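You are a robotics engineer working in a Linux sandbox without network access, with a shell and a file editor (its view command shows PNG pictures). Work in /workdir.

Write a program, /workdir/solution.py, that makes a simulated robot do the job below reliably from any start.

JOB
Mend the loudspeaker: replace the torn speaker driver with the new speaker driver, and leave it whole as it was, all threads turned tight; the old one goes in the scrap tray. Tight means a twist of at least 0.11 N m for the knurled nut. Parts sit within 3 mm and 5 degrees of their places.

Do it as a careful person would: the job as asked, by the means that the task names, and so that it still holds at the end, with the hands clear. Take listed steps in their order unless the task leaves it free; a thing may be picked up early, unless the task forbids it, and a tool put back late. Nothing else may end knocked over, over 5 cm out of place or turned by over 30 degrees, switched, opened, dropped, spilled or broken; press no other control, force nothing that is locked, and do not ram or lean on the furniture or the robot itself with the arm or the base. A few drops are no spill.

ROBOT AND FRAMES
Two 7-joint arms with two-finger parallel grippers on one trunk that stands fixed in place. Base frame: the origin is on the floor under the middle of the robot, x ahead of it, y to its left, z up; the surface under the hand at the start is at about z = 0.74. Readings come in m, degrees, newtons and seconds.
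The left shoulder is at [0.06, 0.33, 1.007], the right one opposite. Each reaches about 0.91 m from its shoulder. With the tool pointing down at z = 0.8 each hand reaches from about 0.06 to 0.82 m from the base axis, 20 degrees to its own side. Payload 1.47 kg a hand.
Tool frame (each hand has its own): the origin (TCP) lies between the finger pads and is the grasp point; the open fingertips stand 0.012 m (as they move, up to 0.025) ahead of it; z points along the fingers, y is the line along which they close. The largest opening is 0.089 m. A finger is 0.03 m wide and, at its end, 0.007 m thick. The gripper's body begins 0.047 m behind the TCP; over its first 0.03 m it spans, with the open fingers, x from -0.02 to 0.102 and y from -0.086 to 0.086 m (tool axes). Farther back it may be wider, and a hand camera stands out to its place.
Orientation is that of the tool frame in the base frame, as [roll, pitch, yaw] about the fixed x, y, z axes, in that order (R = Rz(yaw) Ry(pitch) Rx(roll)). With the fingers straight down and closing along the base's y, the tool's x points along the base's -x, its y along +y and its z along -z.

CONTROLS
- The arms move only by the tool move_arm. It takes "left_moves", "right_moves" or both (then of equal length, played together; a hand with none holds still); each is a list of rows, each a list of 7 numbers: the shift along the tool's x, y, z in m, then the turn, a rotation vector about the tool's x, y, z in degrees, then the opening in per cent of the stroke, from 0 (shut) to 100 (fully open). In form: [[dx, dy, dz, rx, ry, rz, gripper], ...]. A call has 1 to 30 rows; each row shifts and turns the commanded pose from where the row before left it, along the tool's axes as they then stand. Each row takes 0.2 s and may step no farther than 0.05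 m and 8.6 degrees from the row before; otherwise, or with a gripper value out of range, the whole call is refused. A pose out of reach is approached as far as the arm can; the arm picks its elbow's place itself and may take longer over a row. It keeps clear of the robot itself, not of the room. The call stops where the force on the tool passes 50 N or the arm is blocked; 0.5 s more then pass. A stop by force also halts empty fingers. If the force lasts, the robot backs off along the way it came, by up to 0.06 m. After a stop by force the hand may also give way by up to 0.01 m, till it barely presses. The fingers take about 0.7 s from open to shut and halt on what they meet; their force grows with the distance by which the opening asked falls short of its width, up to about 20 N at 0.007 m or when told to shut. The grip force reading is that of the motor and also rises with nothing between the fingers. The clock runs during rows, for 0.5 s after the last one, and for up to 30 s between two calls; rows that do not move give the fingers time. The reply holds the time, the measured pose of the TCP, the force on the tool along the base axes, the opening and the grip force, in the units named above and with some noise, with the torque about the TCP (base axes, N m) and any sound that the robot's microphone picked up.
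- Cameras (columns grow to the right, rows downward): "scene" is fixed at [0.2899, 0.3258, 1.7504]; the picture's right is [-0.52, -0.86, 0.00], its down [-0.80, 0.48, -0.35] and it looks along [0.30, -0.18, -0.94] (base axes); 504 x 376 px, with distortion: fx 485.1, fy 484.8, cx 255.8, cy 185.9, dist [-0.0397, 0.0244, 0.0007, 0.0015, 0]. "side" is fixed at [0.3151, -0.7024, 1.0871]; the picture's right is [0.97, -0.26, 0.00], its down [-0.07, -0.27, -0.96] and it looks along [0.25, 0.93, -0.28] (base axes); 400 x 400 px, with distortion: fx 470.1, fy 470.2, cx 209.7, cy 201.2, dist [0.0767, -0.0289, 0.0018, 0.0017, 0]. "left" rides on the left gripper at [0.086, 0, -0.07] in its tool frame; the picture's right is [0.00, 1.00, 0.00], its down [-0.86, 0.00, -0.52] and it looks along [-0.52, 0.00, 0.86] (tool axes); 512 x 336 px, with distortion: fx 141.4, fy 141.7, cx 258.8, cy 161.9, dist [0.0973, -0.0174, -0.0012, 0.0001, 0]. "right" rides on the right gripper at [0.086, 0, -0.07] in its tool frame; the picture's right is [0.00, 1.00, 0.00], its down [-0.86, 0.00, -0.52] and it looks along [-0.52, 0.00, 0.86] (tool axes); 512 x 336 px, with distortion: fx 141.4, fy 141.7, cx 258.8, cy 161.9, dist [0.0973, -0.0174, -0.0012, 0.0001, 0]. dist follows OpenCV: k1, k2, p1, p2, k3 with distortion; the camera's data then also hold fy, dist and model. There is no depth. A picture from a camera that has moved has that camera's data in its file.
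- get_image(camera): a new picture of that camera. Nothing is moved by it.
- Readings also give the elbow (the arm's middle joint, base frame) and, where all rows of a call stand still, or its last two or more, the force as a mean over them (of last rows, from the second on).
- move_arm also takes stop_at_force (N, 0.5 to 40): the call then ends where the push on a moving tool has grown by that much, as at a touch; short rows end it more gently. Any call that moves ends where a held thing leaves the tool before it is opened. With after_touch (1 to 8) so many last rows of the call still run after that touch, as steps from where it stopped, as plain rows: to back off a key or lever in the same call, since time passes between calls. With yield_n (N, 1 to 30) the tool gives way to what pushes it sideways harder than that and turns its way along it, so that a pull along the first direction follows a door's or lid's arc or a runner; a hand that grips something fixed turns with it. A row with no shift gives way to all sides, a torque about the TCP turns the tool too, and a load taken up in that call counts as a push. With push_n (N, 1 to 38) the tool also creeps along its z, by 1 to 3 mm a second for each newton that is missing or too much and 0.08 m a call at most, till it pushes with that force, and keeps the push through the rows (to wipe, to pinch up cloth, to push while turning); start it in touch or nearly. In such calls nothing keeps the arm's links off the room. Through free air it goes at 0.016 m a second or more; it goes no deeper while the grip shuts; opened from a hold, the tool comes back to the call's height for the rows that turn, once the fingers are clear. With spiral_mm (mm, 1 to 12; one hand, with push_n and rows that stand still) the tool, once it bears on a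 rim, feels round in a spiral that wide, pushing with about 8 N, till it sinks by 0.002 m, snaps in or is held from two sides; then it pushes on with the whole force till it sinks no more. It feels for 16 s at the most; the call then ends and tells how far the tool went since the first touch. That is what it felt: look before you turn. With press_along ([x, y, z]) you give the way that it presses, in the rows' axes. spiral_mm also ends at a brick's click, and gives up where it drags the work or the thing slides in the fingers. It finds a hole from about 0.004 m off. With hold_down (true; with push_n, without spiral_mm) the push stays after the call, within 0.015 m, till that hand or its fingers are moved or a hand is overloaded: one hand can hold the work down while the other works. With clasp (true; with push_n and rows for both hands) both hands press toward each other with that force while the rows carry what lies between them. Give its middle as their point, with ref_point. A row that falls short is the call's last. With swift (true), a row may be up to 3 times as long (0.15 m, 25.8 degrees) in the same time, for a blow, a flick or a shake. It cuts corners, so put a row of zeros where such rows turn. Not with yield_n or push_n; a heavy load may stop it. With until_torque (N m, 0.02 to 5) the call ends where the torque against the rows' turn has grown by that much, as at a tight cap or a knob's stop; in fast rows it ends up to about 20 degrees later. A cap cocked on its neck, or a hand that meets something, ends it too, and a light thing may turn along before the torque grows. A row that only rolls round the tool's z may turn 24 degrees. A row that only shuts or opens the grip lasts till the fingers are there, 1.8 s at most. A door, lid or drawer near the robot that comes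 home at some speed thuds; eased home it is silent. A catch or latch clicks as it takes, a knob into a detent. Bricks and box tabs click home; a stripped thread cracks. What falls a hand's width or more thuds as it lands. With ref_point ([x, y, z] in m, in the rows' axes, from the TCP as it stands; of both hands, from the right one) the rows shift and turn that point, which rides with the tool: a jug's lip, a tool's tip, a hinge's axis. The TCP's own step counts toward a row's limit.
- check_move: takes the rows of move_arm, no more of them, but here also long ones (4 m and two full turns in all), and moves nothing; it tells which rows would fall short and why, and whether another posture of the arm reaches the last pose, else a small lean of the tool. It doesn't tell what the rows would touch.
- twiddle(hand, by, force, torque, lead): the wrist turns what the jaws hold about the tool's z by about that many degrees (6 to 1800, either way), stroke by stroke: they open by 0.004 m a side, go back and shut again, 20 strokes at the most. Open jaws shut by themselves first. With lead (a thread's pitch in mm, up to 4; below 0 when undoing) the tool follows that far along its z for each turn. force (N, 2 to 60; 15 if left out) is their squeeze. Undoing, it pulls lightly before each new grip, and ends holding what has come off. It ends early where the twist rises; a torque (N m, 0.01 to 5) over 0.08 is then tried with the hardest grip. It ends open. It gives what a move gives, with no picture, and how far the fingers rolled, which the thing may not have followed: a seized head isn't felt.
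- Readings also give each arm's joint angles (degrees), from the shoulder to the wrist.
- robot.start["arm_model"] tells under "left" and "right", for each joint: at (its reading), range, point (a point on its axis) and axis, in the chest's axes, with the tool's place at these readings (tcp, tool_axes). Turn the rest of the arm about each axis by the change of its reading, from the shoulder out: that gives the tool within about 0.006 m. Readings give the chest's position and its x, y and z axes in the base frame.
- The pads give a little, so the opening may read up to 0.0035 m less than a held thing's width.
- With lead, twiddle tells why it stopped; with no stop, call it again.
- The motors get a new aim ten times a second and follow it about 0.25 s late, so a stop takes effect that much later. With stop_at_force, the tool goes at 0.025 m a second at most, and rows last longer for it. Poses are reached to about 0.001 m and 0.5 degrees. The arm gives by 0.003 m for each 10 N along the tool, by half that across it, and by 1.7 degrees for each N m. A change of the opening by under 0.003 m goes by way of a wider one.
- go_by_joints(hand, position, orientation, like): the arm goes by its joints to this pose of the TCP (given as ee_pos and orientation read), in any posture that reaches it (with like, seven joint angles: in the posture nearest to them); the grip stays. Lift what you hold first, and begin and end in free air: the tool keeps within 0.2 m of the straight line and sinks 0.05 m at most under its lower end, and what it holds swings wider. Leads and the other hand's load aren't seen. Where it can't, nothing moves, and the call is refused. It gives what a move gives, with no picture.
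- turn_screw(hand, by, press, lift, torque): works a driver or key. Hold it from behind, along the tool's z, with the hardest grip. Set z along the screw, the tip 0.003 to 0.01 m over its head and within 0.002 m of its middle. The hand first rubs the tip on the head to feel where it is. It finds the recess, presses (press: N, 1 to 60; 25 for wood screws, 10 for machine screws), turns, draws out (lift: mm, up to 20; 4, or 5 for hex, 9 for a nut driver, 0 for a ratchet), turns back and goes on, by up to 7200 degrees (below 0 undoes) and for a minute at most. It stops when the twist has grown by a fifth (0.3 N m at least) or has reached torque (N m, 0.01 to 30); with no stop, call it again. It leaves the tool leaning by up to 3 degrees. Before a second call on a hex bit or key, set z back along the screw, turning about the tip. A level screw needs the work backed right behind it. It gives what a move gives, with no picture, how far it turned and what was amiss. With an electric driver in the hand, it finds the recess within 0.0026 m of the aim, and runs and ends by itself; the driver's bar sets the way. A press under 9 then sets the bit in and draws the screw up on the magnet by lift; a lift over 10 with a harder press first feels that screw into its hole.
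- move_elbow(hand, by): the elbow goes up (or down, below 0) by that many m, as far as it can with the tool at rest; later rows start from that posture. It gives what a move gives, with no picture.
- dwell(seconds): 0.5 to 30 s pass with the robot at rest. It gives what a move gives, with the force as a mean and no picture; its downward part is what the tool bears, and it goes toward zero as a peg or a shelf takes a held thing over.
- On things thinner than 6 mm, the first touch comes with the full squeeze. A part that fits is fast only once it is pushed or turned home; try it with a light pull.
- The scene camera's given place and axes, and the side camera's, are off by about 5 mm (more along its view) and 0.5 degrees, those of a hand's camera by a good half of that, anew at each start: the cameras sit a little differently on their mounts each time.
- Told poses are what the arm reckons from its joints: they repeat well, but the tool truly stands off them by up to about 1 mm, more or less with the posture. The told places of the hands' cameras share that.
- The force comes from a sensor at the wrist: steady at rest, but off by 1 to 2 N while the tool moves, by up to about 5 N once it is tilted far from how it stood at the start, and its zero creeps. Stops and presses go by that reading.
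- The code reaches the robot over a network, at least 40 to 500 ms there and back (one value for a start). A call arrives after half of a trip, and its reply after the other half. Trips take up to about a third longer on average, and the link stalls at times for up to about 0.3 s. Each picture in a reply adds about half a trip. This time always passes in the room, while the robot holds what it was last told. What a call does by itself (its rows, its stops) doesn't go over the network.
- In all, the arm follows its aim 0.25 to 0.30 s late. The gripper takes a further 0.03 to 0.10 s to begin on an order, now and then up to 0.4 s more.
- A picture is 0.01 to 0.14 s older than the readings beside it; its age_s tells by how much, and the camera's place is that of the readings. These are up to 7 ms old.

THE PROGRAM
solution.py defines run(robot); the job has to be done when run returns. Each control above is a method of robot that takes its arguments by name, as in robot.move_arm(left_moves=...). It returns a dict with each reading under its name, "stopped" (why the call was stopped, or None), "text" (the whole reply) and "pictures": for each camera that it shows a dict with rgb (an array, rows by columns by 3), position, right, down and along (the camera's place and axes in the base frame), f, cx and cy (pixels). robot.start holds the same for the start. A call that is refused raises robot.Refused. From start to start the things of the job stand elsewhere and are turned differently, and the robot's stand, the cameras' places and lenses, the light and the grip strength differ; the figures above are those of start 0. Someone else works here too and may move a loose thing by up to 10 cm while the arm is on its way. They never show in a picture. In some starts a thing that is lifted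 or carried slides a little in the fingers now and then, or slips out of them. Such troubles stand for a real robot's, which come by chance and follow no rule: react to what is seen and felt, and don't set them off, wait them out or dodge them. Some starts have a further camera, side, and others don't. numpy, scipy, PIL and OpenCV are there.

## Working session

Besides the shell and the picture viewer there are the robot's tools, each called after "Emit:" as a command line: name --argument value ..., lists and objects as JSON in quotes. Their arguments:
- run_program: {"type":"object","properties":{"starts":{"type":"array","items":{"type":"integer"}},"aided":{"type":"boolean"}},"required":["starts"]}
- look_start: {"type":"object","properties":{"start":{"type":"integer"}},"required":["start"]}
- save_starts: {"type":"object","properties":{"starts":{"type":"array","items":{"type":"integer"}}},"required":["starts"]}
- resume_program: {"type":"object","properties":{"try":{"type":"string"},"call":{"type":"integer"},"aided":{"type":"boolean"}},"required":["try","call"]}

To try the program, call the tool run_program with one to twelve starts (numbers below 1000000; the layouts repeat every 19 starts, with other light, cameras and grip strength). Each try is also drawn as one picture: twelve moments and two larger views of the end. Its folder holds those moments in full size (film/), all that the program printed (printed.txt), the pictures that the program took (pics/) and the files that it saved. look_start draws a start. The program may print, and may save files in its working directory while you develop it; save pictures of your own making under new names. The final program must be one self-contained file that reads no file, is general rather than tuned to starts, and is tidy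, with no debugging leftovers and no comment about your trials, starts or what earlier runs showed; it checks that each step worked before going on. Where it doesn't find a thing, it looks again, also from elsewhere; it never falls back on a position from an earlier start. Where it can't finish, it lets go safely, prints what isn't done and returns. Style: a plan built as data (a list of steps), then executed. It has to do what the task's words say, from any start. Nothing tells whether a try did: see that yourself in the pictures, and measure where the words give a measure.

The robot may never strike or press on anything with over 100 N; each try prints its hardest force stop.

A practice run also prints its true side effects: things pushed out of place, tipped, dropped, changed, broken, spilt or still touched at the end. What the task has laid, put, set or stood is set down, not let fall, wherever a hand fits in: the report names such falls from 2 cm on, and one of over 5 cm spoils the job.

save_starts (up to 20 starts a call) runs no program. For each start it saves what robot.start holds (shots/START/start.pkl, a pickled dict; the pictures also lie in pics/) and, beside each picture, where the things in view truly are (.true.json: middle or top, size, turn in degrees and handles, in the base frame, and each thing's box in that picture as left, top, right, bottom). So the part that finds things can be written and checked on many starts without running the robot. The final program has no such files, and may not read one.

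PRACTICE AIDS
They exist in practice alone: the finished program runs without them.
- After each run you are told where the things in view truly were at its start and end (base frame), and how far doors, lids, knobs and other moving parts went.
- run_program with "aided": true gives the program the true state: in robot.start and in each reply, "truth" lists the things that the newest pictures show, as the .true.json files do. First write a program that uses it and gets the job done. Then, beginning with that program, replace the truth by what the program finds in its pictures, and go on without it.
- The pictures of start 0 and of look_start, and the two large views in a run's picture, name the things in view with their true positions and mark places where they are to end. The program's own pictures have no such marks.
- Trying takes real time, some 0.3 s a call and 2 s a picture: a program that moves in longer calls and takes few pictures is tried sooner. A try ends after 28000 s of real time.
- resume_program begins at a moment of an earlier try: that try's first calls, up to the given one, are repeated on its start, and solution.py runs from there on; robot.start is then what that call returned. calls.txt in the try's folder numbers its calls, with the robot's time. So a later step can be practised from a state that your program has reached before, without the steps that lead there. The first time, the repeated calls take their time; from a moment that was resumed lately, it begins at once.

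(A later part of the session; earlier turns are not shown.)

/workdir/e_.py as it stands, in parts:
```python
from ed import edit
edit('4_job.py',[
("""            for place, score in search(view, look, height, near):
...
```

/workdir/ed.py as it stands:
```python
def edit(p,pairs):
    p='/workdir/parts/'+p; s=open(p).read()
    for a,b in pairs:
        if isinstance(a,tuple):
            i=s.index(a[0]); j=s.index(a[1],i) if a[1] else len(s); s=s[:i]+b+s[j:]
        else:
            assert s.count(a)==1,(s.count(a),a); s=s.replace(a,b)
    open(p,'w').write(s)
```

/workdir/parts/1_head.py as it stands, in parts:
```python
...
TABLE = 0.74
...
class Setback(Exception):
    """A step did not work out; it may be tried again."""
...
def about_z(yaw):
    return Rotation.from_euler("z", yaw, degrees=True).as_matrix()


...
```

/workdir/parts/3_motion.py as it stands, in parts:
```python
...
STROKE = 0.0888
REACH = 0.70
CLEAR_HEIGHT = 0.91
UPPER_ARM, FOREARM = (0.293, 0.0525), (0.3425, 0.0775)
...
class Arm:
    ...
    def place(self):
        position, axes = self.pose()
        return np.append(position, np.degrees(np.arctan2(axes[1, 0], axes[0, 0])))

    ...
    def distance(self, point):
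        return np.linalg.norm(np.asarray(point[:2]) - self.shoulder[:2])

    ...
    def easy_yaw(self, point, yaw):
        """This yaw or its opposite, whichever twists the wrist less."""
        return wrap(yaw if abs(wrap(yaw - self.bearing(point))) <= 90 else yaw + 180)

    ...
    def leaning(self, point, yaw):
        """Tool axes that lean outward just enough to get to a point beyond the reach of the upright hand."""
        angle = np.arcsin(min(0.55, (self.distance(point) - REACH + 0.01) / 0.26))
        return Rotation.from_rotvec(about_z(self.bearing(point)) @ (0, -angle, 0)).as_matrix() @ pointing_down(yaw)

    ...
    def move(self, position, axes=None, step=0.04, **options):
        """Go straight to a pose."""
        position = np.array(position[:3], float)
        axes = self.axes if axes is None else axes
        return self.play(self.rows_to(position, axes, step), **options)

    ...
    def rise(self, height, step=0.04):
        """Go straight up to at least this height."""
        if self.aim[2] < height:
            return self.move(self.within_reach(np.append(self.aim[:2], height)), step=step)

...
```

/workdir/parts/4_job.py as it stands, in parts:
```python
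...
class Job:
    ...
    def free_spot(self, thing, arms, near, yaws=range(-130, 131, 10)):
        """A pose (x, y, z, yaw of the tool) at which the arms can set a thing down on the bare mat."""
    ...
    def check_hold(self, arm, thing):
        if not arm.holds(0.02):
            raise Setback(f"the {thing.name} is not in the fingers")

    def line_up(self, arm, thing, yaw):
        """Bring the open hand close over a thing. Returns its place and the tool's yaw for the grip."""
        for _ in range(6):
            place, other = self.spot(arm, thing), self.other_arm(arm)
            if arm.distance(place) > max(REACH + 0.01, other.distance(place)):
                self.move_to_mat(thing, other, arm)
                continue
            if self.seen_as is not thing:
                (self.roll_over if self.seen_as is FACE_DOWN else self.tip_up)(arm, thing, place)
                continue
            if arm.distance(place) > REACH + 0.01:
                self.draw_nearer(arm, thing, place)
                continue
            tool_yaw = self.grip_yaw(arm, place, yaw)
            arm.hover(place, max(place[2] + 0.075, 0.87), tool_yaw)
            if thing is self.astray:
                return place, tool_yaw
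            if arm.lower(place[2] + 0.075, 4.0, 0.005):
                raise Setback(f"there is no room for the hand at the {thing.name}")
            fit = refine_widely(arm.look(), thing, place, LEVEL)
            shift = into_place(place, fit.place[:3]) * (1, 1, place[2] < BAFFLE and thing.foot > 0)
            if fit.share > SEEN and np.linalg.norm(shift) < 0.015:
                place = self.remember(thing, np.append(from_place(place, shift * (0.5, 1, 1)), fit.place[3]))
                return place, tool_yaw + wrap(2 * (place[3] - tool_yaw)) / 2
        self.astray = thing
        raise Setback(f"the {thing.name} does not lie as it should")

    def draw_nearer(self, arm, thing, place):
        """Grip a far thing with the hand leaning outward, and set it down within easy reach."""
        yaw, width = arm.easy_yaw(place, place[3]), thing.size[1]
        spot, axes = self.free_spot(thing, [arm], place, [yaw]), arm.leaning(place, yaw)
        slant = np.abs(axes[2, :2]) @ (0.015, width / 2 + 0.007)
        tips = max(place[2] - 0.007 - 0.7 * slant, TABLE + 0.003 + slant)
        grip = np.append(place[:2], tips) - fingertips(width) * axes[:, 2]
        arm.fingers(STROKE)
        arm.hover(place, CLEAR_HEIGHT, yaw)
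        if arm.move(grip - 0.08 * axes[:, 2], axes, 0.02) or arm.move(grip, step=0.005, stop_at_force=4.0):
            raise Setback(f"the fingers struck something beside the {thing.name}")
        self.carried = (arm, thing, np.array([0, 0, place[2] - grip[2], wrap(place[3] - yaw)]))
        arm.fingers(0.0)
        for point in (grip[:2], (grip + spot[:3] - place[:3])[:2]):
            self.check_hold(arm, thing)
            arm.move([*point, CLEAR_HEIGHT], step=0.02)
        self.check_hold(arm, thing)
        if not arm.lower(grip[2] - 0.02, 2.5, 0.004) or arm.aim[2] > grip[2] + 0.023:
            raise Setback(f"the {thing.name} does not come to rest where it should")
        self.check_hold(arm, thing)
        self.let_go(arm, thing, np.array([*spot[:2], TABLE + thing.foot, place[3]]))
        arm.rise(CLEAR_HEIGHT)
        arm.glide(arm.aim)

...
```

```bash
cd /workdir && cat parts/2_vision.py parts/8_dev.py
```

```text
# ------------------------------------------------------------------------------------ pictures

def ramp(values, low, high):
    return np.clip((values - low) / (high - low), 0.0, 1.0)


class View:
    """One picture with its camera. `mount` is the camera's own small shift and turn."""

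    def __init__(self, picture, mount=None, tool=None, width=0.0):
        self.position = np.array(picture["position"], float)
        left, _, right = np.linalg.svd([picture["right"], picture["down"], picture["along"]])
        self.axes = left @ right
        self.focal = np.array([picture["f"], picture.get("fy", picture["f"])])
        self.centre = np.array([picture["cx"], picture["cy"]])
        self.lens = np.array(picture.get("dist", np.zeros(5)), float)
        self.mount = np.zeros(6) if mount is None else mount
        rgb = np.asarray(picture["rgb"], np.float32) + 4.0
        self.widest = min(4.5, 1.3 * np.sum((np.array(rgb.shape[1::-1]) / 2 / self.focal) ** 2))
        self.clear = np.ones(rgb.shape[:2], np.float32)
        if tool is not None:
            self.hide_gripper(tool, width)
        self.maps = self.tints(rgb / self.mat_colour(rgb))

    def project(self, points, mount=None):
        mount = self.mount if mount is None else mount
        local = (np.asarray(points) - self.position) @ self.axes.T
        local = local + np.cross(mount[3:], local) + mount[:3]
        x, y = np.moveaxis(local[..., :2] / np.maximum(local[..., 2:], 1e-4), -1, 0)
        k1, k2, p1, p2, k3 = self.lens
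        r2 = np.minimum(x * x + y * y, self.widest)
        gain = 1 + k1 * r2 + k2 * r2 ** 2 + k3 * r2 ** 3 + 2 * np.clip(p1 * y + p2 * x, -0.1, 0.1)
        return np.stack([x * gain + p2 * r2, y * gain + p1 * r2], -1) * self.focal + self.centre

    def hide_gripper(self, tool, width):
        position, axes = tool
        half = width / 2 - 0.001
        tip = 0.026 - 110 * max(0.0, width - 0.03) ** 3.2
        self.clear[int(self.project(position + axes @ (0.028, 0, -0.047))[1]) - 3:] = 0.0
        pad = [(half, tip), (half + 0.010, tip), (half, tip - 0.06), (half + 0.024, tip - 0.05)]
        link = [(half, tip - 0.06), (half + 0.024, tip - 0.05), (0.09, -0.06), (0.04, -0.06)]
        for side in (-1, 1):
            for part in (pad, link):
                corners = np.array([(x, side * y, z) for x in (-0.015, 0.015) for y, z in part])
                self.hide(corners @ axes.T + position)

    def hide(self, corners):
        """Disregard the part of the picture that a solid with these corners covers."""
        outline = cv2.convexHull(np.clip(self.project(corners), -2000, 2000).astype(np.int32))
        cv2.fillConvexPoly(self.clear, outline, 0.0)
        cv2.polylines(self.clear, [outline], True, 0.0, 6)

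    def mat_colour(self, rgb):
        """The colour of the grey work mat: the commonest pale grey at table height."""
        x, y = np.mgrid[0.25:0.85:0.005, -0.3:0.6:0.005]
        pixels = self.project(np.stack([x, y, np.full_like(x, TABLE)], -1))
        colours = self.sample(rgb, pixels)[self.sample(self.clear, pixels) > 0.99]
        if len(colours) < 200:
            colours = rgb[self.clear > 0.99]
        shares = colours / colours.mean(axis=1, keepdims=True)
        grey, near = np.ones(3), np.ones(len(colours), bool)
        for tolerance in (0.16, 0.09, 0.05):
            closer = np.abs(shares - grey).max(axis=1) < tolerance
            near = closer if closer.sum() > 20 else near
            grey = np.median(shares[near], axis=0)
        return (grey * np.median(colours[near].mean(axis=1))).astype(np.float32)

    @staticmethod
    def tints(rgb):
        """Maps of the picture: three plain channels for edges, and how well each tint fits (0 to 1)."""
        red, green, blue = np.moveaxis(cv2.GaussianBlur(rgb, (0, 0), 0.7), -1, 0)
        light = (red + green + blue) / 3
        warm, ruddy = (red - blue) / (red + blue), (red - green) / (red + green)
        neutral = 1 - ramp(np.maximum(np.abs(warm), np.abs(ruddy)), 0.05, 0.13)
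        yellowish = ramp((green - blue) / np.maximum(red - blue, 0.02), 0.10, 0.22)
        plain = rgb.mean(axis=2)
        ridges = plain / cv2.morphologyEx(cv2.GaussianBlur(plain, (0, 0), 0.5), cv2.MORPH_OPEN, np.ones((7, 7)))
        return {"light": plain,
                "warm": rgb[..., 0] - rgb[..., 2],
                "vivid": plain + 1.5 * np.maximum(np.ptp(rgb, axis=2) - 0.04, 0.0),
                "thin line": neutral * cv2.dilate(ramp(ridges, 1.08, 1.3), np.ones((3, 3))),
                "neutral": neutral,
                "wood": ramp(warm, 0.07, 0.18) * yellowish,
                "red": ramp(ruddy, 0.14, 0.26) * (1 - yellowish),
                "blue": ramp(-warm, 0.15, 0.32),
                "dark": (1 - ramp(light, 0.55, 0.9)) * (1 - ramp(np.abs(warm), 0.2, 0.45)),
                "pale": neutral * ramp(light, 0.55, 0.85)}

    @staticmethod
    def sample(image, pixels):
        pixels = np.clip(pixels, -9999, 9999).astype(np.float32)
        return cv2.remap(image, pixels[..., 0], pixels[..., 1], cv2.INTER_LINEAR)

    def from_above(self, name, points, unseen):
        """A map's values at a grid of points, with `unseen` where the picture does not show them."""
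        pixels = self.project(points)
        return np.where(self.sample(self.clear, pixels) > 0.99, self.sample(self.maps[name], pixels), unseen)


# ------------------------------------------------------------------------------ what things look like

# A patch is a set of points of a thing that show a tint, or that are darker than those `beside` them.
# An edge is a stretch of its outline, which runs from `bottom` to `top`, and across which a channel
# rises outward (1), falls (-1) or does either (0). A thing's foot is how far it reaches under its origin.
Patch = namedtuple("Patch", "tint height points beside", defaults=[None])
Edge = namedtuple("Edge", "points normals bottom top channel rise")
Thing = namedtuple("Thing", "name size foot patches edges")
Fit = namedtuple("Fit", "place tilt share")


def box(x_low, x_high, half_width, spacing=0.003):
    """Points round a rectangle, with their outward normals."""
    def along(low, high):
        inset = min(0.003, (high - low) / 3)
        return np.linspace(low + inset, high - inset, max(2, int((high - low) / spacing)))
    rows = [(x, side * half_width, 0, side) for side in (-1, 1) for x in along(x_low, x_high)]
    rows += [(x, y, side, 0) for x, side in ((x_low, -1), (x_high, 1)) for y in along(-half_width, half_width)]
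    return np.array(rows)[:, :2], np.array(rows)[:, 2:]


def oval(middle, half_length, half_width, count=48):
    """Points round an ellipse, with their outward normals."""
    angles = np.linspace(0, 2 * np.pi, count, endpoint=False)
    ring = np.stack([np.cos(angles), np.sin(angles)], -1)
    normals = ring / (half_length, half_width)
    return ring * (half_length, half_width) + middle, normals / np.linalg.norm(normals, axis=1)[:, None]


def line(x_low, x_high, y=0.0):
    return np.array([(x, y) for x in np.linspace(x_low, x_high, 9)])


# The cabinet's frame has its origin on the baffle, in the middle of the driver's seat; x points to the
# tweeter. A driver's origin is under the middle of its plate, the grille's under the middle of its rim.
STUDS = np.array([(0.0622, 0.017), (-0.0627, -0.017), (0.0622, -0.017), (-0.0627, 0.017)])
STUD_HEIGHT, PLATE, MAGNET, GRILLE_HEIGHT, NUT_HEIGHT = 0.012, 0.003, 0.030, 0.026, 0.017

CABINET = Thing(
    "cabinet", (0.28, 0.11), BAFFLE - TABLE,
    [Patch("wood", 0.0, np.vstack([line(-0.09, 0.16, y) for y in (-0.0505, 0.0505)])),
     Patch("wood", 0.0, np.array([(x, y) for x in (-0.1035, 0.168) for y in (-0.04, -0.02, 0.02, 0.04)])),
     Patch("neutral", 0.0, box(-0.09, 0.156, 0.038, 0.02)[0]),
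     Patch("light", 0.002, oval((0.132, 0), 0.019, 0.019, 10)[0],
           np.array([(0.133, 0), (0.156, -0.023), (0.156, 0.023), (0.109, -0.025), (0.109, 0.025)]))],
    [Edge(*box(-0.099, 0.1635, 0.0457), 0.0, 0.0, "warm", 1),
     Edge(*oval((0.132, 0), 0.0262, 0.0262), 0.0, 0.002, "light", 1)])
GRILLE = Thing(
    "grille", (0.19, 0.059), 0.0,
    [Patch("neutral", GRILLE_HEIGHT, np.vstack([line(-0.09, 0.09, y) for y in (-0.022, 0.022)])),
     *[Patch("light", GRILLE_HEIGHT, line(-0.08, 0.08, 0.021 * y), line(-0.08, 0.08, 0.042 * y)) for y in (-1, 1)],
     *[Patch("light", GRILLE_HEIGHT, line(-0.02, 0.02, 0.089 * x)[:, ::-1], line(-0.02, 0.02, 0.104 * x)[:, ::-1])
       for x in (-1, 1)]],
    [Edge(*box(-0.0954, 0.0954, 0.0295), 0.0, GRILLE_HEIGHT, "vivid", 1)])
CLOSED_CABINET = CABINET._replace(edges=CABINET.edges + GRILLE.edges)
OPEN_CABINET = CABINET._replace(edges=CABINET.edges + [
    Edge(*box(0.080, 0.092, 0.026, 0.002), 0.0, 0.004, "light", 1),
    Edge(*box(-0.092, -0.080, 0.026, 0.002), 0.0, 0.004, "light", 1)])


def driver(name, cone_tint, cone_rise):
    cone = np.vstack([oval((0, 0), 0.025, 0.011, 12)[0], line(0.012, 0.028), line(-0.028, -0.012)])
    ears = np.vstack([line(0.052, 0.066, y) * (x, 1) for x in (-1, 1) for y in (-0.01, 0.01)])
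    return Thing(
        name, (0.144, 0.052), MAGNET,
        [Patch(cone_tint, 0.011, cone), Patch("dark", 0.012, oval((0, 0), 0.040, 0.020, 20)[0]),
         Patch("pale", PLATE, ears)],
        [Edge(*oval((0, 0), 0.033, 0.017), 0.011, 0.011, "warm", cone_rise),
         Edge(*oval((0, 0), 0.044, 0.022), PLATE, 0.012, "light", 1),
         Edge(*box(-0.072, 0.072, 0.026), 0.0, PLATE, "light", 0)])


NEW_DRIVER, TORN_DRIVER = driver("new driver", "blue", 1), driver("torn driver", "wood", -1)

# A driver that has fallen. On its side, its origin is in the middle of the plate's upper edge;
# face down, it is on top of the magnet.
ON_ITS_SIDE = Thing(
    "driver on its side", (0.144, 0.052), 0.050,
    [*[Patch("thin line", 0.0, line(0.012 * x, 0.068 * x)) for x in (-1, 1)],
     Patch("light", -0.008, np.vstack([line(-0.014, 0.014, y) for y in (-0.023, -0.007, 0.007, 0.023)]),
           np.vstack([line(0.05 * x, 0.09 * x, y) for x in (-1, 1) for y in (-0.023, 0.023)])),
     *[Patch("thin line", 0.0, line(0.082 * x, 0.10 * x), line(0.04 * x, 0.066 * x)) for x in (-1, 1)]],
    [Edge(*box(-0.072, 0.072, 0.0018, 0.0011), 0.0, 0.0, "light", -1)])
FACE_DOWN = Thing(
    "driver face down", (0.144, 0.052), 0.042,
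    [Patch("dark", 0.0, oval((0, 0), 0.012, 0.012, 10)[0]),
     *[Patch("pale", -MAGNET, np.vstack([line(0.04 * x, 0.066 * x, y) for y in (-0.012, 0.012)])) for x in (-1, 1)],
     *[Patch("light", -0.01, line(-0.01, 0.01), line(0.03 * x, 0.05 * x)) for x in (-1, 1)],
     Patch("light", -0.005, line(-0.01, 0.01), np.vstack([line(-0.01, 0.01, y) for y in (-0.028, 0.028)]))],
    [Edge(*oval((0, 0), 0.018, 0.018), -0.012, 0.0, "light", 1),
     Edge(*box(-0.072, 0.072, 0.026), -MAGNET - PLATE, -MAGNET, "light", 0)])
SCRAP_TRAY = Thing(
    "scrap tray", (0.2, 0.13), 0.0,
    [Patch("red", 0.028, box(-0.092, 0.092, 0.057, 0.02)[0]),
     Patch("red", 0.004, np.vstack([line(-0.07, 0.07, y) for y in (-0.042, 0.042)])),
     Patch("neutral", 0.02, box(-0.115, 0.115, 0.08, 0.02)[0])],
    [Edge(*box(-0.1, 0.1, 0.065), 0.0, 0.028, "warm", -1)])


# ---------------------------------------------------------------------------------- finding things

def grid(middle, half_x, half_y, step):
    x, y = np.meshgrid(np.arange(-half_x, half_x, step), np.arange(-half_y, half_y, step), indexing="ij")
    return np.stack([x + middle[0], y + middle[1], np.zeros_like(x)], -1)


def peaks(scores, apart, least, count):
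    """The highest scores in a stack of grids that lie so many cells apart, each with its indices."""
    scores, found = scores.copy(), []
    while len(found) < count and scores.max() > least:
        *_, i, j = index = np.unravel_index(scores.argmax(), scores.shape)
        found.append((index, float(scores[index])))
        scores[..., max(0, i - apart):i + apart, max(0, j - apart):j + apart] = 0.0
    return found


def search(view, thing, height, near=None):
    """The few places, anywhere or near a given one, at which a thing's tints fit, each with how well (0 to 1)."""
    if near is None:
        middle, half, step, yaws = (0.58, 0.12), (0.36, 0.56), 0.004, np.arange(-180, 180, 4)
    else:
        middle, half, step, yaws = near, (0.12, 0.12), 0.003, near[3] + np.arange(-88, 92, 4)
    margin = int(0.19 / step)
    points = grid(middle, half[0] + margin * step, half[1] + margin * step, step)
    rows, columns = points.shape[0] - 2 * margin, points.shape[1] - 2 * margin
    layers = [view.from_above(patch.tint, points + (0, 0, height + patch.height), np.float32(0.3))
              for patch in thing.patches]

    def mean(layer, spots, yaw):
        cells = margin + np.round(spots @ about_z(yaw)[:2, :2].T / step).astype(int)
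        return sum(layer[i:i + rows, j:j + columns] for i, j in cells) / len(cells)

    scores = np.ones((len(yaws), rows, columns), np.float32)
    for score, yaw in zip(scores, yaws):
        for patch, layer in zip(thing.patches, layers):
            value = mean(layer, patch.points, yaw)
            if patch.beside is not None:
                ratio = value / (mean(layer, patch.beside, yaw) + 1e-6)
                value = 1.2 * np.sqrt(np.sqrt(np.maximum(0.0, 0.95 - ratio)))
            score *= value
    return [(np.array([*points[i + margin, j + margin, :2], height, yaws[k]]), score)
            for (k, i, j), score in peaks(scores, int(0.03 / step), 0.25, 10)]


def trace(view, edge, origin, axes, span):
    """Look for an edge within `span` pixels of where a pose puts it.

    Returns the edge's points in view (in the thing's frame), the directions across it in the picture, the
    pixels where it was found, a weight that is zero where it was not, and which points are on the thing's ends.
    """
    camera = (view.position - origin) @ axes
    facing = np.sum((camera[:2] - edge.points) * edge.normals, axis=1) > 0
    local = np.column_stack([edge.points, np.where(facing, edge.bottom, edge.top)])
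    sideways = 0.0005 * np.column_stack([edge.normals[:, 1], -edge.normals[:, 0], np.zeros(len(local))])
    pixels = view.project(local @ axes.T + origin)
    along = view.project((local + sideways) @ axes.T + origin) - pixels
    along /= np.linalg.norm(along, axis=1)[:, None] + 1e-9
    across = along[:, ::-1] * (1, -1)
    offsets = np.arange(-span - 1, span + 1.01, 0.5)
    strip = pixels[:, None] + offsets[None, :, None] * across[:, None]
    shown = view.sample(view.clear, strip).min(axis=1) > 0.99
    profile = sum(view.sample(view.maps[edge.channel], strip + k * along[:, None]) for k in (-1, 0, 1)) / 3
    slope = profile[:, 4:] - profile[:, :-4] + profile[:, 3:-1] - profile[:, 1:-3]
    slope = slope * edge.rise if edge.rise else np.abs(slope)
    offsets = offsets[2:-2]
    peak = np.argmax(slope * (1 - 0.4 * (offsets / span) ** 2), axis=1)
    index = np.arange(len(peak))
    for _ in range(2):
        peak = np.clip(peak, 1, len(offsets) - 2)
        peak = peak + np.argmax([slope[index, peak + k] for k in (-1, 0, 1)], axis=0) - 1
    inner = np.clip(peak, 1, len(offsets) - 2)
    before, top, after = (slope[index, inner + k] for k in (-1, 0, 1))
    found = offsets[inner] + 0.25 * np.clip((after - before) / np.maximum(2 * top - before - after, 1e-6), -1, 1)
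    weight = ramp(top, 0.05, 0.25) * (peak == inner)
    endwise = np.abs(edge.normals[:, 0]) > 0.7
    return [column[shown] for column in (local, across, pixels + found[:, None] * across, weight, endwise)]


FLAT = (0.02, 0.02, 0.0, 0.0, 0.0, 0.2)
LEVEL = (0.02, 0.02, 0.002, 0.0, 0.0, 0.2)
ASKEW = (0.02, 0.02, 0.01, 0.2, 0.1, 0.2)
NARROW, WIDE, VERY_WIDE = (6, 4, 2.5, 2), (9, 6, 4, 2.5, 2), (24, 16, 10, 6, 4, 2.5, 2)
MOUNT_PLAY = np.array([0.002] * 3 + [0.004] * 3)


def refine(views, thing, place, play=FLAT, spans=NARROW, calibrate=False):
    """Fit a thing's edges to the pictures, starting from a place.

    `play` is how far it may shift along and turn (radians) about its own axes. With `calibrate`, the
    mount of the camera that took the pictures is fitted too, and corrected.
    """
    scale = np.concatenate([play, MOUNT_PLAY]) if calibrate else np.array(play)
    values = np.concatenate([np.zeros(6), views[0].mount / MOUNT_PLAY])[:len(scale)]

    def pose(values):
        change = values[:6] * scale[:6]
        return from_place(place, change[:3]), about_z(place[3]) @ Rotation.from_rotvec(change[3:]).as_matrix()

    def misses(values):
        origin, axes = pose(values)
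        mount = values[6:] * MOUNT_PLAY if calibrate else None
        return np.concatenate([np.sum((view.project(local @ axes.T + origin, mount) - found) * across, axis=1)
                               for view, (local, across, found, *_) in zip(views, traces)])

    for span in spans:
        traces = [[np.concatenate(column) for column in
                   zip(*(trace(view, edge, *pose(values), span) for edge in thing.edges))] for view in views]
        weights, endwise = (np.concatenate([columns[k] for columns in traces]) for k in (3, 4))
        if np.count_nonzero(weights) < 12:
            return Fit(place, 0.0, 0.0)
        now = misses(values)
        slopes = np.column_stack([(misses(values + 0.01 * unit) - now) / 0.01 for unit in np.eye(len(values))])
        step = np.zeros(len(values))
        for softness in span * np.array([1.0, 0.5, 0.3, 0.2, 0.2, 0.2]):
            trust = weights / (1 + ((now + slopes @ step) / softness) ** 2) ** 2
            step = -np.linalg.solve(slopes.T @ (trust[:, None] * slopes) + np.eye(len(values)),
                                    slopes.T @ (trust * now) + values)
        values = values + step
        if calibrate:
            views[0].mount[:] = values[6:] * MOUNT_PLAY
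    origin, axes = pose(values)
    good = (weights > 0.2) & (np.abs(misses(values)) < 0.8)
    share = sum(np.sum(good & group) / (np.sum(group) + 1) for group in (endwise, ~endwise)) / 2
    return Fit(np.append(origin, np.degrees(np.arctan2(axes[1, 0], axes[0, 0]))),
               np.degrees(np.arccos(min(1.0, axes[2, 2]))), share)


def refine_widely(view, thing, place, play):
    """The better of two fits: one that stays near the given place, and one that looks farther."""
    return max((refine([view], thing, place, play, spans) for spans in (WIDE, VERY_WIDE)), key=lambda fit: fit.share)


def refine_across(view, thing, place, play, spans):
    """The best of three fits: from a place and from either side of it, where a shadow may pass for an edge."""
    starts = [np.append(from_place(place, (0, y, 0)), place[3]) for y in (0.0, -0.009, 0.009)]
    return max((refine([view], thing, start, play, spans) for start in starts), key=lambda fit: fit.share)


def dark_dots(view, points, step):
    """For a level grid of points: how plainly the picture shows a nut's bore there (0 to 1), or NaN."""
    light = view.from_above("light", points, np.nan)
    size = 2 * int(0.0045 / step) + 1
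    unseen = cv2.dilate(np.isnan(light).astype(np.uint8), np.ones((size, size), np.uint8)) > 0
    light = np.nan_to_num(light, nan=1.0).astype(np.float32)
    dot, smooth = (cv2.GaussianBlur(light, (0, 0), blur / step) for blur in (0.0010, 0.0006))
    ring = np.array([np.roll(smooth, tuple(shift), (0, 1))
                     for shift in np.round(oval((0, 0), 0.0045, 0.0045, 12)[0] / step).astype(int)])
    return np.where(unseen, np.nan, 1 - dot / np.sort(ring, axis=0)[1])


def find_bore(view, point, half):
    """The bore of a standing nut whose top is near a point, or None."""
    step = 0.0003
    points = grid(point, half + 0.006, half + 0.006, step) + (0, 0, point[2])
    contrast = np.nan_to_num(dark_dots(view, points, step))
    contrast[np.abs(points - point).max(axis=-1) > half] = 0.0
    if contrast.max() < 0.18:
        return None
    middle = points[np.unravel_index(contrast.argmax(), contrast.shape)]
    light = view.from_above("light", points, np.nan)
    near = np.linalg.norm(points - middle, axis=-1) < 0.0036
    depth = np.maximum(0.0, (light[near].min() + np.percentile(light[near], 80)) / 2 - light[near]) + 1e-9
    return depth @ points[near] / depth.sum()


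def standing_nuts(views, middle, half, heights):
    """The tops of the nuts that stand near a point: dark dots on which most pictures agree."""
    step = 0.0006
    points = grid(middle, half, half, step)
    contrast = np.array([[dark_dots(view, points + (0, 0, height), step) for height in heights] for view in views])
    scores = np.nansum(np.minimum(contrast, 0.6), axis=0) / np.maximum(np.isfinite(contrast).sum(axis=0), 3)
    return [points[i, j] + (0, 0, heights[k]) for (k, i, j), _ in peaks(scores, int(0.012 / step), 0.25, 8)]


def corners_of(thing, place):
    """Points that span a thing's outline."""
    return from_place(place, [(*point, height) for edge in thing.edges for point in edge.points
                              for height in (edge.bottom, edge.top)])


def outside(place, size, points):
    """How far points lie outside a thing's footprint; 0 inside it."""
    flat = np.asarray(points)[..., :2] - place[:2]
    return np.linalg.norm(np.maximum(np.abs(flat @ about_z(place[3])[:2, :2]) - np.divide(size, 2), 0), axis=-1)


def mat_clearance(views, points, step, taken):
    """For a grid of points on the table: how far each is from the nearest spot that is not bare mat."""
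    votes, seen = 0.0, 0.0
    for view in views:
        light, neutral = (view.from_above(name, points, np.nan) for name in ("light", "neutral"))
        steepness = (view.position[2] - TABLE) / np.linalg.norm(points - view.position, axis=-1)
        weight = np.isfinite(light) * steepness ** 4
        votes = votes + weight * ((neutral > 0.5) & (light > 0.55) & (light < 1.28))
        seen = seen + weight
    bare = (votes > 0.5 * seen + 0.01) & ~taken
    _, labels, stats, _ = cv2.connectedComponentsWithStats(
        cv2.morphologyEx(bare.astype(np.uint8), cv2.MORPH_OPEN, np.ones((3, 3), np.uint8)), connectivity=4)
    mat = labels == 1 + np.argmax(stats[1:, cv2.CC_STAT_AREA])
    return step * cv2.distanceTransform(np.pad(mat, 1).astype(np.uint8), cv2.DIST_L2, 5)[1:-1, 1:-1]



# ======== development only
import pickle, sys, os, traceback
np.set_printoptions(precision=4, suppress=True, linewidth=200)
exec(open('/workdir/devcfg.py').read())
_n=[0]; TRUTH={}; LOG=open('log.txt','w'); CALLS=[0]
def log(*a): print(*a,file=LOG,flush=True)
def note_truth(rep):
    names={}
    for t in rep.get('truth') or []: names.setdefault(t['name'],[]).append(t)
    TRUTH.update(names); return names
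def brief(names): return ' '.join(f"{k.split()[0] if 'driver' in k else k.split()[-1]}:{[(t['centre'],t['yaw'],t['tilt']) for t in v]}".replace(', ',',') for k,v in names.items() if any(w in k for w in('nut','driver','grille','cabinet')))
class Spy:
    def __init__(s,r):
        s.r=r; s.start=r.start; s.Refused=r.Refused
        dummy={k:[0,0,1.] for k in('position','right','down','along')}
        if RESUME: s.start=dict(r.start,pictures={'left':dummy,'right':dummy})
    def __getattr__(s,name):
        def call(**kw):
            rep=getattr(s.r,name)(**kw); CALLS[0]+=1; names=note_truth(rep)
            f=sys._getframe(1); st=[]
            while f and len(st)<9:
                if f.f_code.co_name not in('send','play','run','move','dev_look','wrapped'): st.append(f.f_code.co_name)
                if f.f_code.co_name=='run': break
                f=f.f_back
            st='<'.join(st[:3])
            if name=='get_image':
                _n[0]+=1; s.last=rep; log(CALLS[0],'PIC',_n[0],kw['camera'],st,brief(names))
                if kw['camera']=='scene': pickle.dump(dict(pic=rep['pictures']['scene'],pose=None,width=None,side='scene',truth=dict(TRUTH),mount=None),open(f'v{_n[0]:03d}_scene.pkl','wb'))
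            else:
                h=kw.get('hand') or ('left' if 'left_moves' in kw else 'right')
                extra=[l for l in rep['text'].split('\n') if not l.startswith(('left_','right_','chest','time','stops so far','left joints','right joints','stopped in'))]
                log(CALLS[0],rep['time'],h[0],st,{k:v for k,v in kw.items() if k in('stop_at_force','until_torque','push_n')} or '',rep[h+'_ee_pos'],rep[h+'_orientation'],'F',rep.get(h+'_mean force') or rep[h+'_contact_force'],'T',rep[h+'_ft_torque'][2],'w',rep[h+'_grip_width'],rep[h+'_grip_force'],(rep['stopped'] or '')[10:120].replace('(left hand): ','').replace('the force on the tool changed by as much as was asked','TOUCH').split(';')[0],extra or '')
            return rep
        return call
_look=Arm.look
def dev_look(self):
    v=_look(self); picture=dict(self.robot.last['pictures'][self.side],told=dict((k,self.robot.last['pictures'][self.side][k]) for k in('position','right','down','along')),position=v.position,right=v.axes[0],down=v.axes[1],along=v.axes[2])
    pickle.dump(dict(pic=picture,pose=self.pose(),width=self.read('grip_width'),side=self.side,truth=dict(TRUTH),mount=self.mount.copy(),places=dict(JOB[0].places)),open(f'v{_n[0]:03d}_{self.side}.pkl','wb'))
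    return v
Arm.look=dev_look; JOB=[None]
def spy_on(name,fmt):
    inner=globals()[name]
    def wrapped(*a,**k):
        r=inner(*a,**k); log('    ',name,fmt(a,k,r)); return r
    globals()[name]=wrapped
spy_on('refine',lambda a,k,r:f"{a[1].name} {r.place} tilt {r.tilt:.1f} share {r.share:.2f}"+(f" mount {a[0][0].mount}" if k.get('calibrate') else ''))
spy_on("search",lambda a,k,r:f"{a[1].name} "+" ".join(f"{p} {s:.2f}" for p,s in r[:2]))
spy_on("find_bore",lambda a,k,r:f"{r} off {r is not None and 1000*(r-a[1])[:2]}"); spy_on("standing_nuts",lambda a,k,r:str(r))
def state(job):
    return dict(job={k:v for k,v in job.__dict__.items() if k not in('robot','arms','arm','views','cabinet_look','seen_as','astray','carried')},look=[CABINET,OPEN_CABINET,CLOSED_CABINET].index(job.cabinet_look) if False else [job.cabinet_look is t for t in(CLOSED_CABINET,OPEN_CABINET,CABINET)].index(True),views=[v.__dict__ for v in job.views],arm=job.arms.index(job.arm),arms=[{k:v for k,v in a.__dict__.items() if k!='robot'} for a in job.arms])
_run=run; _Job=Job; _init=Job.__init__
def dev_init(job,robot):
    _init(job,robot); JOB[0]=job
    if RESUME:
        S=pickle.load(open(f'/workdir/runs/{RESUME[0]}/state{RESUME[1]:02d}.pkl','rb')); job.__dict__.update(S['job']); job.arm=job.arms[S['arm']]; job.cabinet_look=(CLOSED_CABINET,OPEN_CABINET,CABINET)[S['look']]
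        for a,d in zip(job.arms,S['arms']): a.__dict__.update(d)
        job.views=[]
        for d in S['views']: v=View.__new__(View); v.__dict__.update(d); job.views.append(v)
        CALLS[0]=S['calls']
Job.__init__=dev_init
def dev_pics(job):
    if DEBUGPICS: job.arm.look(); job.robot.get_image(camera='scene')
def dev_step(k,step):
    def action(job,*a):
        if not os.path.exists(f'state{k:02d}.pkl'):
            S=state(job); S['calls']=CALLS[0]
            S['views']=[{**d,'maps':{n:m.astype(np.float32) for n,m in d['maps'].items() if n in('light','neutral') or k<1}} for d in S['views']] if SMALL else S['views']
            pickle.dump(S,open(f'state{k:02d}.pkl','wb'))
        log('=====',k,step.what,'after call',CALLS[0])
        try: return step.action(job,*a)
        except Exception as e:
            log('!!!!!',repr(e)); dev_pics(job); log(traceback.format_exc(limit=-3) if not isinstance(e,Setback) else ''); raise
    return step._replace(action=action)
PLAN[:]=[dev_step(k,s) for k,s in enumerate(PLAN)][(RESUME[1] if RESUME else 0):STOP]
def run(robot):
    note_truth(robot.start)
    try: _run(Spy(robot))
    except Exception as e: log(traceback.format_exc()); print('CRASH',repr(e)[:200])
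```

```bash
cd /workdir && ls runs | tail -30; cat lc.py; grep -h "new:" runs/050_start98/log.txt | head -3 | cut -c1-300; cat runs/051_start3/printed.txt | head -20
```

```text
048_start77
048_start78
048_start79
049_start80
049_start81
049_start82
049_start83
049_start84
049_start85
049_start86
049_start87
049_start88
049_start89
049_start90
049_start96
050_start100
050_start101
050_start102
050_start90
050_start91
050_start92
050_start93
050_start94
050_start95
050_start97
050_start98
050_start99
051_start17
051_start3
051_start4
import sys,re
# compact log: lc.py RUN from to
run,a,b=sys.argv[1],int(sys.argv[2]),int(sys.argv[3]); keep=sys.argv[4] if len(sys.argv)>4 else 'nut|cabinet'
cur=0
for l in open(f'/workdir/runs/{run}/log.txt'):
    m=re.match(r'(\d+) ',l)
    if m: cur=int(m.group(1))
    if a<=cur<=b and l.strip():
        l=l.rstrip()
        if ' PIC ' in l:
            h=l.split()[:3]; print(' '.join(h),' '.join(w for w in l.split()[5:] if re.match(keep,w)).replace('0.','.'))
        elif m:
            l=re.sub(r'^(\d+) [\d.]+ ',r'\1 ',l); l=re.sub(r"\{'(\w+)': ([\d.]+)\}",lambda m:m.group(1)[:4]+m.group(2)[:5],l)
            l=re.sub(r'\[-?1(79|80)\.\d, -?0\.[0-4], ([-\d.]+)\]',r'y\2',l); l=re.sub(r'(\w+<\w+)<\w+',r'\1',l)
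            print(re.sub(r' +',' ',l.replace(', ',',').replace('0.','.') if False else l.replace(', ',','))[:170])
        else: print(re.sub(r' +',' ',l)[:120])
5 PIC 1 right look<survey<get_bearings cabinet:[([0.616,0.158,0.783],-132.0,0)] new:[([0.771,0.427,0.761],99.0,0)] grille:[([0.638,0.182,0.828],-132.0,0)]
9 PIC 2 left look<survey<get_bearings cabinet:[([0.616,0.158,0.783],-132.0,0)] new:[([0.771,0.427,0.761],99.0,0)] grille:[([0.638,0.182,0.828],-132.0,0)]
12 PIC 3 left look<survey<get_bearings cabinet:[([0.616,0.158,0.783],-132.0,0)] new:[([0.771,0.427,0.761],99.0,0)] grille:[([0.638,0.182,0.828],-132.0,0)]
air 0.73 0 None miss 0.7 [-21.4, 53.9, -14.4, 49.1, 12.6, 69.4, -4.6]
air 0.73 85 None miss 0.9 [-27.0, 53.0, -2.1, 49.7, 1.8, 68.6, 84.3]
air 0.77 0 None miss 0.8 [-31.9, 55.4, 8.4, 49.1, -8.2, 58.0, 3.1]
air 0.77 85 None miss 1.2 [-26.6, 55.0, -3.0, 49.6, 2.9, 57.5, 84.0]
air 0.81 0 None miss 0.7 [-32.0, 59.1, 8.9, 47.2, -9.7, 46.7, 3.9]
air 0.81 85 None miss 0.3 [-26.9, 59.1, -2.5, 46.7, 2.9, 47.0, 83.9]
Setback while trying to trial: there is no room on the mat for the new driver.
Setback while trying to trial: there is no room on the mat for the new driver.
Setback while trying to trial: there is no room on the mat for the new driver.
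Setback while trying to trial: there is no room on the mat for the new driver.
Setback while trying to trial: there is no room on the mat for the new driver.
Setback while trying to trial: there is no room on the mat for the new driver.
Setback while trying to trial: there is no room on the mat for the new driver.
Setback while trying to trial: there is no room on the mat for the new driver.
Setback while trying to trial: there is no room on the mat for the new driver.
Setback while trying to trial: there is no room on the mat for the new driver.
Setback while trying to trial: there is no room on the mat for the new driver.
Setback while trying to trial: there is no room on the mat for the new driver.
Setback while trying to trial: there is no room on the mat for the grille.
Setback while trying to trial: there is no room on the mat for the grille.
```

```bash
cd /workdir && cat runs/051_start4/printed.txt | head -30; grep -n '!!!!!\|=====' runs/051_start4/log.txt | head -40
```

```text
air 0.73 0 None miss 0.7 [-27.7, 53.4, -0.4, 48.5, 0.3, 69.6, 0.0]
air 0.73 85 None miss 0.6 [-22.1, 53.8, -13.0, 49.0, 11.4, 69.4, 80.6]
air 0.77 0 None miss 1.5 [-27.5, 55.0, -1.1, 49.1, 0.9, 57.9, -0.3]
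air 0.77 85 None miss 0.6 [-21.8, 55.7, -13.6, 49.0, 13.0, 58.4, 80.2]
air 0.81 0 None miss 1.3 [-27.0, 58.8, -2.1, 46.9, 2.3, 47.0, -0.6]
air 0.81 85 None miss 1.4 [-21.7, 59.2, -14.2, 47.2, 15.3, 47.1, 79.4]
Setback while trying to turn: the left arm was stopped in row 2 (left hand): the held thing left the tool; the commanded pose is now the measured one.
Setback while trying to turn: the new driver does not come to rest on its side.
Setback while trying to trial: the new driver is not where it was seen.
Setback while trying to trial: the new driver does not come to rest on its side.
new driver lean 27 rel yaw -12 off 0.7 mm turn 0 0.761 180
Setback while trying to turn: the new driver does not come to rest on its side.
Setback while trying to turn: the new driver does not lie as it should.
Setback while trying to trial: there is no room on the mat for the new driver.
Setback while trying to trial: there is no room on the mat for the new driver.
Setback while trying to trial: there is no room on the mat for the new driver.
Setback while trying to trial: there is no room on the mat for the new driver.
CRASH UnboundLocalError("cannot access local variable 'spot' where it is not associated with a value")
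1:===== 0 find the loudspeaker, the new driver and the scrap tray after call 0
81:===== 1 take the grille off after call 41
115:===== 30 air after call 66
149:===== 31 turn after call 99
179:!!!!! Setback('the left arm was stopped in row 2 (left hand): the held thing left the tool; the commanded pose is now the measured one')
278:===== 32 trial after call 175
1318:!!!!! Setback('the new driver is not where it was seen')
1579:===== 33 trial after call 365
2341:===== 34 turn after call 473
2851:!!!!! Setback('the new driver does not come to rest on its side')
3318:===== 35 trial after call 735
3328:!!!!! Setback('there is no room on the mat for the new driver')
3342:===== 35 trial after call 748
3351:!!!!! Setback('there is no room on the mat for the new driver')
3365:===== 36 trial after call 760
3375:!!!!! Setback('there is no room on the mat for the new driver')
3389:===== 36 trial after call 773
3398:!!!!! Setback('there is no room on the mat for the new driver')
3412:===== 37 turn after call 785
3437:!!!!! UnboundLocalError("cannot access local variable 'spot' where it is not associated with a value")
```

```bash
cd /workdir && python3 - <<'E'
from ed import edit
edit('4_job.py',[
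("""        yaw, width = arm.easy_yaw(place, place[3]), thing.size[1]
        spot, axes = self.free_spot(thing, [arm], place, [yaw]), arm.leaning(place, yaw)
""","""        yaw, width = arm.easy_yaw(place, place[3]), thing.size[1]
        spot = self.free_spot(thing, [arm], place, yaw + np.arange(-90, 91, 10))
        axes, turn = arm.leaning(place, yaw), about_z(spot[3] - yaw)
"""),
("""        for point in (grip[:2], (grip + spot[:3] - place[:3])[:2]):
            self.check_hold(arm, thing)
            arm.move([*point, CLEAR_HEIGHT], step=0.02)
""","""        for point, pose in ((grip, axes), (spot[:3] + turn @ (grip - place[:3]), turn @ axes)):
            self.check_hold(arm, thing)
            if arm.move([*point[:2], CLEAR_HEIGHT], pose, step=0.02):
                raise Setback(f"the {thing.name} was not carried all the way")
"""),
("np.array([*spot[:2], TABLE + thing.foot, place[3]]))\n        arm.rise(CLEAR_HEIGHT)","np.array([*spot[:2], TABLE + thing.foot, place[3] + spot[3] - yaw]))\n        arm.rise(CLEAR_HEIGHT)"),
("max(REACH + 0.01, other.distance(place))","max(FULL_REACH, other.distance(place))"),
("if arm.distance(place) > REACH + 0.01:","if arm.distance(place) > FULL_REACH:"),
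])
edit('3_motion.py',[("REACH = 0.70\n","REACH, FULL_REACH = 0.70, 0.72\n")])
E
python3 lc.py 051_start4 100 180 new | grep -v "refine\|search" | cut -c1-200
```

```text
100 l fingers<take [0.6761,0.6578,0.9166] y113.5 F [0.29,0.27,-0.06] T 0.01 w 0.0764 0.0
101 l glide<hover [0.6759,0.6575,0.9165] y-15.6 F [0.0,0.1,-0.1] T 0.0 w 0.0764 0.1
102 l glide<hover [0.4412,0.5202,0.9236] y-17.2 F [-0.2,-0.1,-0.5] T 0.0 w 0.0764 0.1
103 l look<glance [0.4417,0.5203,0.9237] y-17.1 F [-0.25,-0.23,-0.38] T 0.01 w 0.0764 0.1
104 PIC 13 new:[([.486,.511,.761],-107.0,0)]
105 l glide<hover [0.4417,0.5206,0.9235] y76.2 F [0.2,0.0,-0.6] T 0.0 w 0.0764 0.0
106 l glide<hover [0.487,0.5099,0.8712] y72.6 F [-0.2,0.1,-0.4] T 0.01 w 0.0764 0.1
107 l lower<line_up stop4.0 [0.4869,0.5099,0.8485] y72.7 F [0.1,0.1,-0.3] T 0.01 w 0.0764 0.1
108 l look<line_up [0.4869,0.5099,0.8484] y72.7 F [0.0,-0.09,-0.33] T 0.0 w 0.0764 0.1
109 PIC 14 new:[([.486,.511,.761],-107.0,0)]
110 l glide<take [0.4869,0.5099,0.8484] y72.7 F [0.2,-0.1,-0.3] T 0.0 w 0.0764 0.1
111 l lower<take stop4.0 [0.4871,0.5108,0.787] y72.7 F [-0.5,-0.2,0.1] T 0.0 w 0.0764 0.0
112 l look<take [0.4871,0.5107,0.787] y72.7 F [-0.43,-0.16,-0.16] T 0.0 w 0.0764 0.0
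113 PIC 15 new:[([.486,.511,.761],-107.0,0)]
114 l fingers<take [0.4864,0.5107,0.7874] y72.7 F [-0.86,-0.14,0.24] T 0.01 w 0.0521 27.3
115 l rise<take [0.4869,0.5105,0.8024] y72.7 F [-0.2,-0.1,-1.8] T 0.0 w 0.0521 26.9
116 l rise<carry [0.4861,0.51,0.9103] y72.7 F [-0.2,-0.2,-1.9] T 0.0 w 0.0521 27.5
117 l rise<hover [0.4864,0.5102,0.9105] y72.7 F [0.02,0.05,-1.74] T 0.0 w 0.0521 27.7
118 l glide<hover [0.4863,0.5102,0.9105] y32.2 F [-0.3,-0.4,-1.4] T 0.0 w 0.0521 27.9
119 l glide<hover [0.3998,0.4143,0.911] y22.8 F [-0.4,-0.1,0.0] T 0.01 w 0.0489 2.1 ['heard: thud']
120 l glide<set_down [0.4002,0.4148,0.8583] [-179.9,0.6,22.8] F [-0.3,0.6,-1.1] T 0.0 w 0.0 15.1 row 2 the held thing left the tool
!!!!! Setback('the left arm was stopped in row 2 (left hand): the held thing left the tool; the commanded pose is now th
121 l look<dev_pics [0.4009,0.4145,0.8597] y22.7 F [-0.16,0.02,-0.06] T 0.0 w 0.0 15.3
122 PIC 16 new:[([.345,.499,.761],-153.0,180)]
123 PIC 17 new:[([.345,.499,.761],-153.0,180)]
124 l fingers<empty_hands [0.4009,0.4145,0.8597] y22.7 F [-0.2,0.04,-0.08] T 0.0 w 0.0119 0.1
125 l rise<empty_hands [0.3999,0.414,0.9124] y22.7 F [0.0,0.1,-0.7] T -0.01 w 0.0119 0.1
126 l rise<hover [0.4001,0.4142,0.9125] y22.7 F [-0.06,0.37,-0.38] T 0.0 w 0.0119 0.1
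127 l glide<hover [0.441,0.2132,0.9679] y-22.0 F [0.7,0.0,0.1] T 0.0 w 0.0119 0.0
128 l glide<hover [0.4406,0.2137,0.9676] y-22.0 F [-0.21,-0.04,-0.1] T 0.0 w 0.0119 0.0
129 l travel<hover [0.4405,0.2138,0.9667] y-22.0 F [-0.1,-0.5,-0.2] T 0.0 w 0.0119 0.1
130 l look<glance [0.4404,0.2137,0.9668] y-22.0 F [-0.2,-0.34,-0.26] T 0.0 w 0.0119 0.1
131 PIC 18 new:[([.345,.499,.761],-153.0,180)]
132 l fingers<take [0.4405,0.2138,0.9668] y-22.0 F [-0.17,-0.29,-0.17] T 0.01 w 0.0759 0.1
133 l glide<hover [0.4405,0.2142,0.9667] y-105.0 F [-0.4,-0.1,-0.5] T 0.0 w 0.0759 0.1
134 l glide<hover [0.3847,0.452,0.9668] y-67.3 F [0.1,0.0,0.0] T 0.0 w 0.0759 0.0
135 l travel<hover [0.3848,0.4517,0.9663] y-67.4 F [-0.2,0.2,-0.4] T 0.01 w 0.0759 0.2
136 l look<glance [0.3847,0.4517,0.9666] y-67.4 F [-0.26,0.28,-0.38] T 0.0 w 0.0759 0.1
137 PIC 19 new:[([.345,.499,.761],-153.0,180)]
138 l glide<hover [0.3853,0.4519,0.967] y114.2 F [0.3,0.3,-0.5] T 0.01 w 0.0759 0.1
139 l glide<hover [0.3644,0.4638,0.9355] y117.2 F [-0.1,-0.5,-0.2] T 0.0 w 0.0759 0.1
140 l travel<hover [0.364,0.4637,0.9348] y117.1 F [-0.3,0.1,-0.4] T 0.01 w 0.0759 0.0
141 l look<glance [0.3641,0.4637,0.9352] y117.2 F [-0.26,-0.07,-0.32] T 0.0 w 0.0759 0.0
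142 PIC 20 new:[([.345,.499,.761],-153.0,180)]
143 l fingers<roll_over [0.3641,0.4637,0.9351] y117.2 F [-0.38,-0.07,-0.36] T 0.0 w 0.0581 0.1
144 l glide<hover [0.3451,0.4994,0.8452] y117.2 F [-0.3,-0.4,0.0] T 0.0 w 0.0581 0.2
145 l lower<roll_over stop4.0 [0.3458,0.4989,0.7932] y117.1 F [0.0,-0.4,-0.5] T 0.01 w 0.0581 0.0
146 l fingers<roll_over [0.3455,0.4989,0.7934] y117.2 F [-0.35,-0.3,0.22] T 0.01 w 0.0367 27.8
147 l rise<carry [0.345,0.499,0.9101] y117.1 F [-0.5,0.0,-1.6] T 0.0 w 0.0367 27.6
148 l glide<hover [0.3454,0.4993,0.9108] y28.2 F [-0.1,0.1,-1.5] T 0.0 w 0.0367 27.8
149 l glide<hover [0.3896,0.4052,0.9109] y10.3 F [-0.1,0.0,-1.9] T 0.0 w 0.0367 27.5
150 l roll_over<line_up [0.3899,0.405,0.9112] [-180.0,-62.2,10.1] F [-1.7,-1.3,-1.9] T 0.17 w 0.0367 27.9 ["left hand out of reach,approached as far as the arm can: row 9
151 l lower<roll_over stop3.0 [0.3845,0.4038,0.8355] [-179.9,-62.2,10.0] F [-1.9,-1.6,-1.3] T 0.17 w 0.0367 27.6 ["left hand out of reach,approached as far as the arm can
152 l lower<roll_over [0.3844,0.4041,0.8353] [-179.8,-62.1,9.9] F [-1.68,-1.6,-1.4] T 0.16 w 0.0367 27.8
153 l lower<roll_over stop3.0 [0.3844,0.4041,0.8354] [-179.8,-62.1,9.9] F [-1.9,-1.5,-1.1] T 0.14 w 0.0367 27.5 ["left hand out of reach,approached as far as the arm can:
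154 l lower<roll_over [0.3844,0.4041,0.8354] [-179.8,-62.1,9.9] F [-1.79,-1.59,-1.16] T 0.15 w 0.0367 27.9
155 l rise<carry [0.3844,0.4038,0.8771] [-179.7,-62.2,9.8] F [-1.6,-1.7,-1.6] T 0.19 w 0.0367 28.1 ["left hand out of reach,approached as far as the arm can: row 2 (row 2
156 l rise<carry [0.3844,0.4039,0.8768] [-179.8,-62.2,9.9] F [-1.58,-1.69,-1.33] T 0.19 w 0.0367 27.1
157 l rise<hover [0.3844,0.4039,0.8768] [-179.8,-62.2,9.9] F [-1.6,-1.7,-1.0] T 0.18 w 0.0367 27.2 ["left hand out of reach,approached as far as the arm can: row 1 (row 1
158 l rise<hover [0.3844,0.4039,0.8768] [-179.8,-62.2,9.9] F [-1.65,-1.63,-1.46] T 0.17 w 0.0367 27.9
159 l rise<hover [0.3844,0.4039,0.8768] [-179.8,-62.2,9.9] F [-2.1,-1.8,-1.5] T 0.19 w 0.0367 27.2 ["left hand out of reach,approached as far as the arm can: row 1 (row 1
160 l rise<hover [0.3844,0.4039,0.8768] [-179.8,-62.2,9.9] F [-1.81,-1.66,-1.6] T 0.18 w 0.0367 27.3
161 l glide<hover [0.3843,0.4035,0.8766] [-117.9,-4.7,-77.6] F [-1.8,-1.6,-1.8] T 0.19 w 0.0367 27.5
162 l glide<hover [0.634,0.0907,0.9126] y-110.3 F [-0.1,-0.1,-1.2] T 0.01 w 0.0365 26.4
163 l glide<hover [0.6341,0.0902,0.9128] y-110.3 F [-0.27,-0.25,-1.68] T -0.01 w 0.0365 26.3
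164 l glide<travel [0.6342,0.0902,0.9128] y-110.3 F [-0.23,-0.07,-1.45] T 0.0 w 0.0365 26.9
165 l glide<set_down [0.6345,0.0893,0.8436] y-110.3 F [-0.7,0.0,-1.9] T 0.0 w 0.0365 26.3
166 l lower<set_down stop2.5 [0.6346,0.0896,0.795] y-110.3 F [-0.3,-0.3,-1.4] T 0.0 w 0.0365 27.2 row 14 TOUCH
167 l fingers<let_go [0.6347,0.0896,0.7952] y-110.3 F [-0.3,-0.18,-0.41] T 0.0 w 0.0548 0.0
168 l let_go<set_down [0.634,0.0894,0.8455] y-110.3 F [-0.4,-0.2,0.0] T 0.0 w 0.0548 0.0
169 l rise<empty_hands [0.6335,0.0901,0.9114] y-110.4 F [-0.6,0.0,-0.7] T 0.0 w 0.0548 0.0
170 l glide<hover [0.6341,0.09,0.9119] y-27.3 F [-0.2,0.1,-0.2] T -0.01 w 0.0548 0.0
171 l glide<hover [0.4391,0.2142,0.9661] y-21.9 F [-0.4,0.2,-0.1] T 0.0 w 0.0548 0.0
172 l glide<hover [0.4396,0.2135,0.9665] y-22.0 F [-0.27,-0.41,-0.13] T 0.0 w 0.0548 0.0
173 l travel<hover [0.44,0.2139,0.9665] y-21.8 F [-0.6,-0.2,-0.4] T 0.0 w 0.0548 0.1
174 l look<glance [0.4399,0.2137,0.9664] y-21.9 F [-0.55,-0.15,-0.37] T 0.0 w 0.0548 0.0
175 PIC 21 new:[([.636,.093,.761],-32.0,180)]
===== 32 trial after call 175
176 l glide<hover [0.4401,0.2139,0.9663] y-108.1 F [-0.5,-0.5,-0.6] T 0.0 w 0.0548 0.0
177 l glide<hover [0.6487,0.1276,0.9223] y-109.8 F [-0.6,-0.1,-0.4] T 0.0 w 0.0548 0.0
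178 l look<glance [0.6485,0.1276,0.9214] y-109.8 F [-0.51,-0.26,-0.09] T 0.01 w 0.0548 0.0
179 PIC 22 new:[([.636,.093,.761],-32.0,180)]
180 l rise<rest [0.6486,0.1277,1.0309] y-109.8 F [-0.3,0.2,-0.6] T 0.01 w 0.0548 0.0
```

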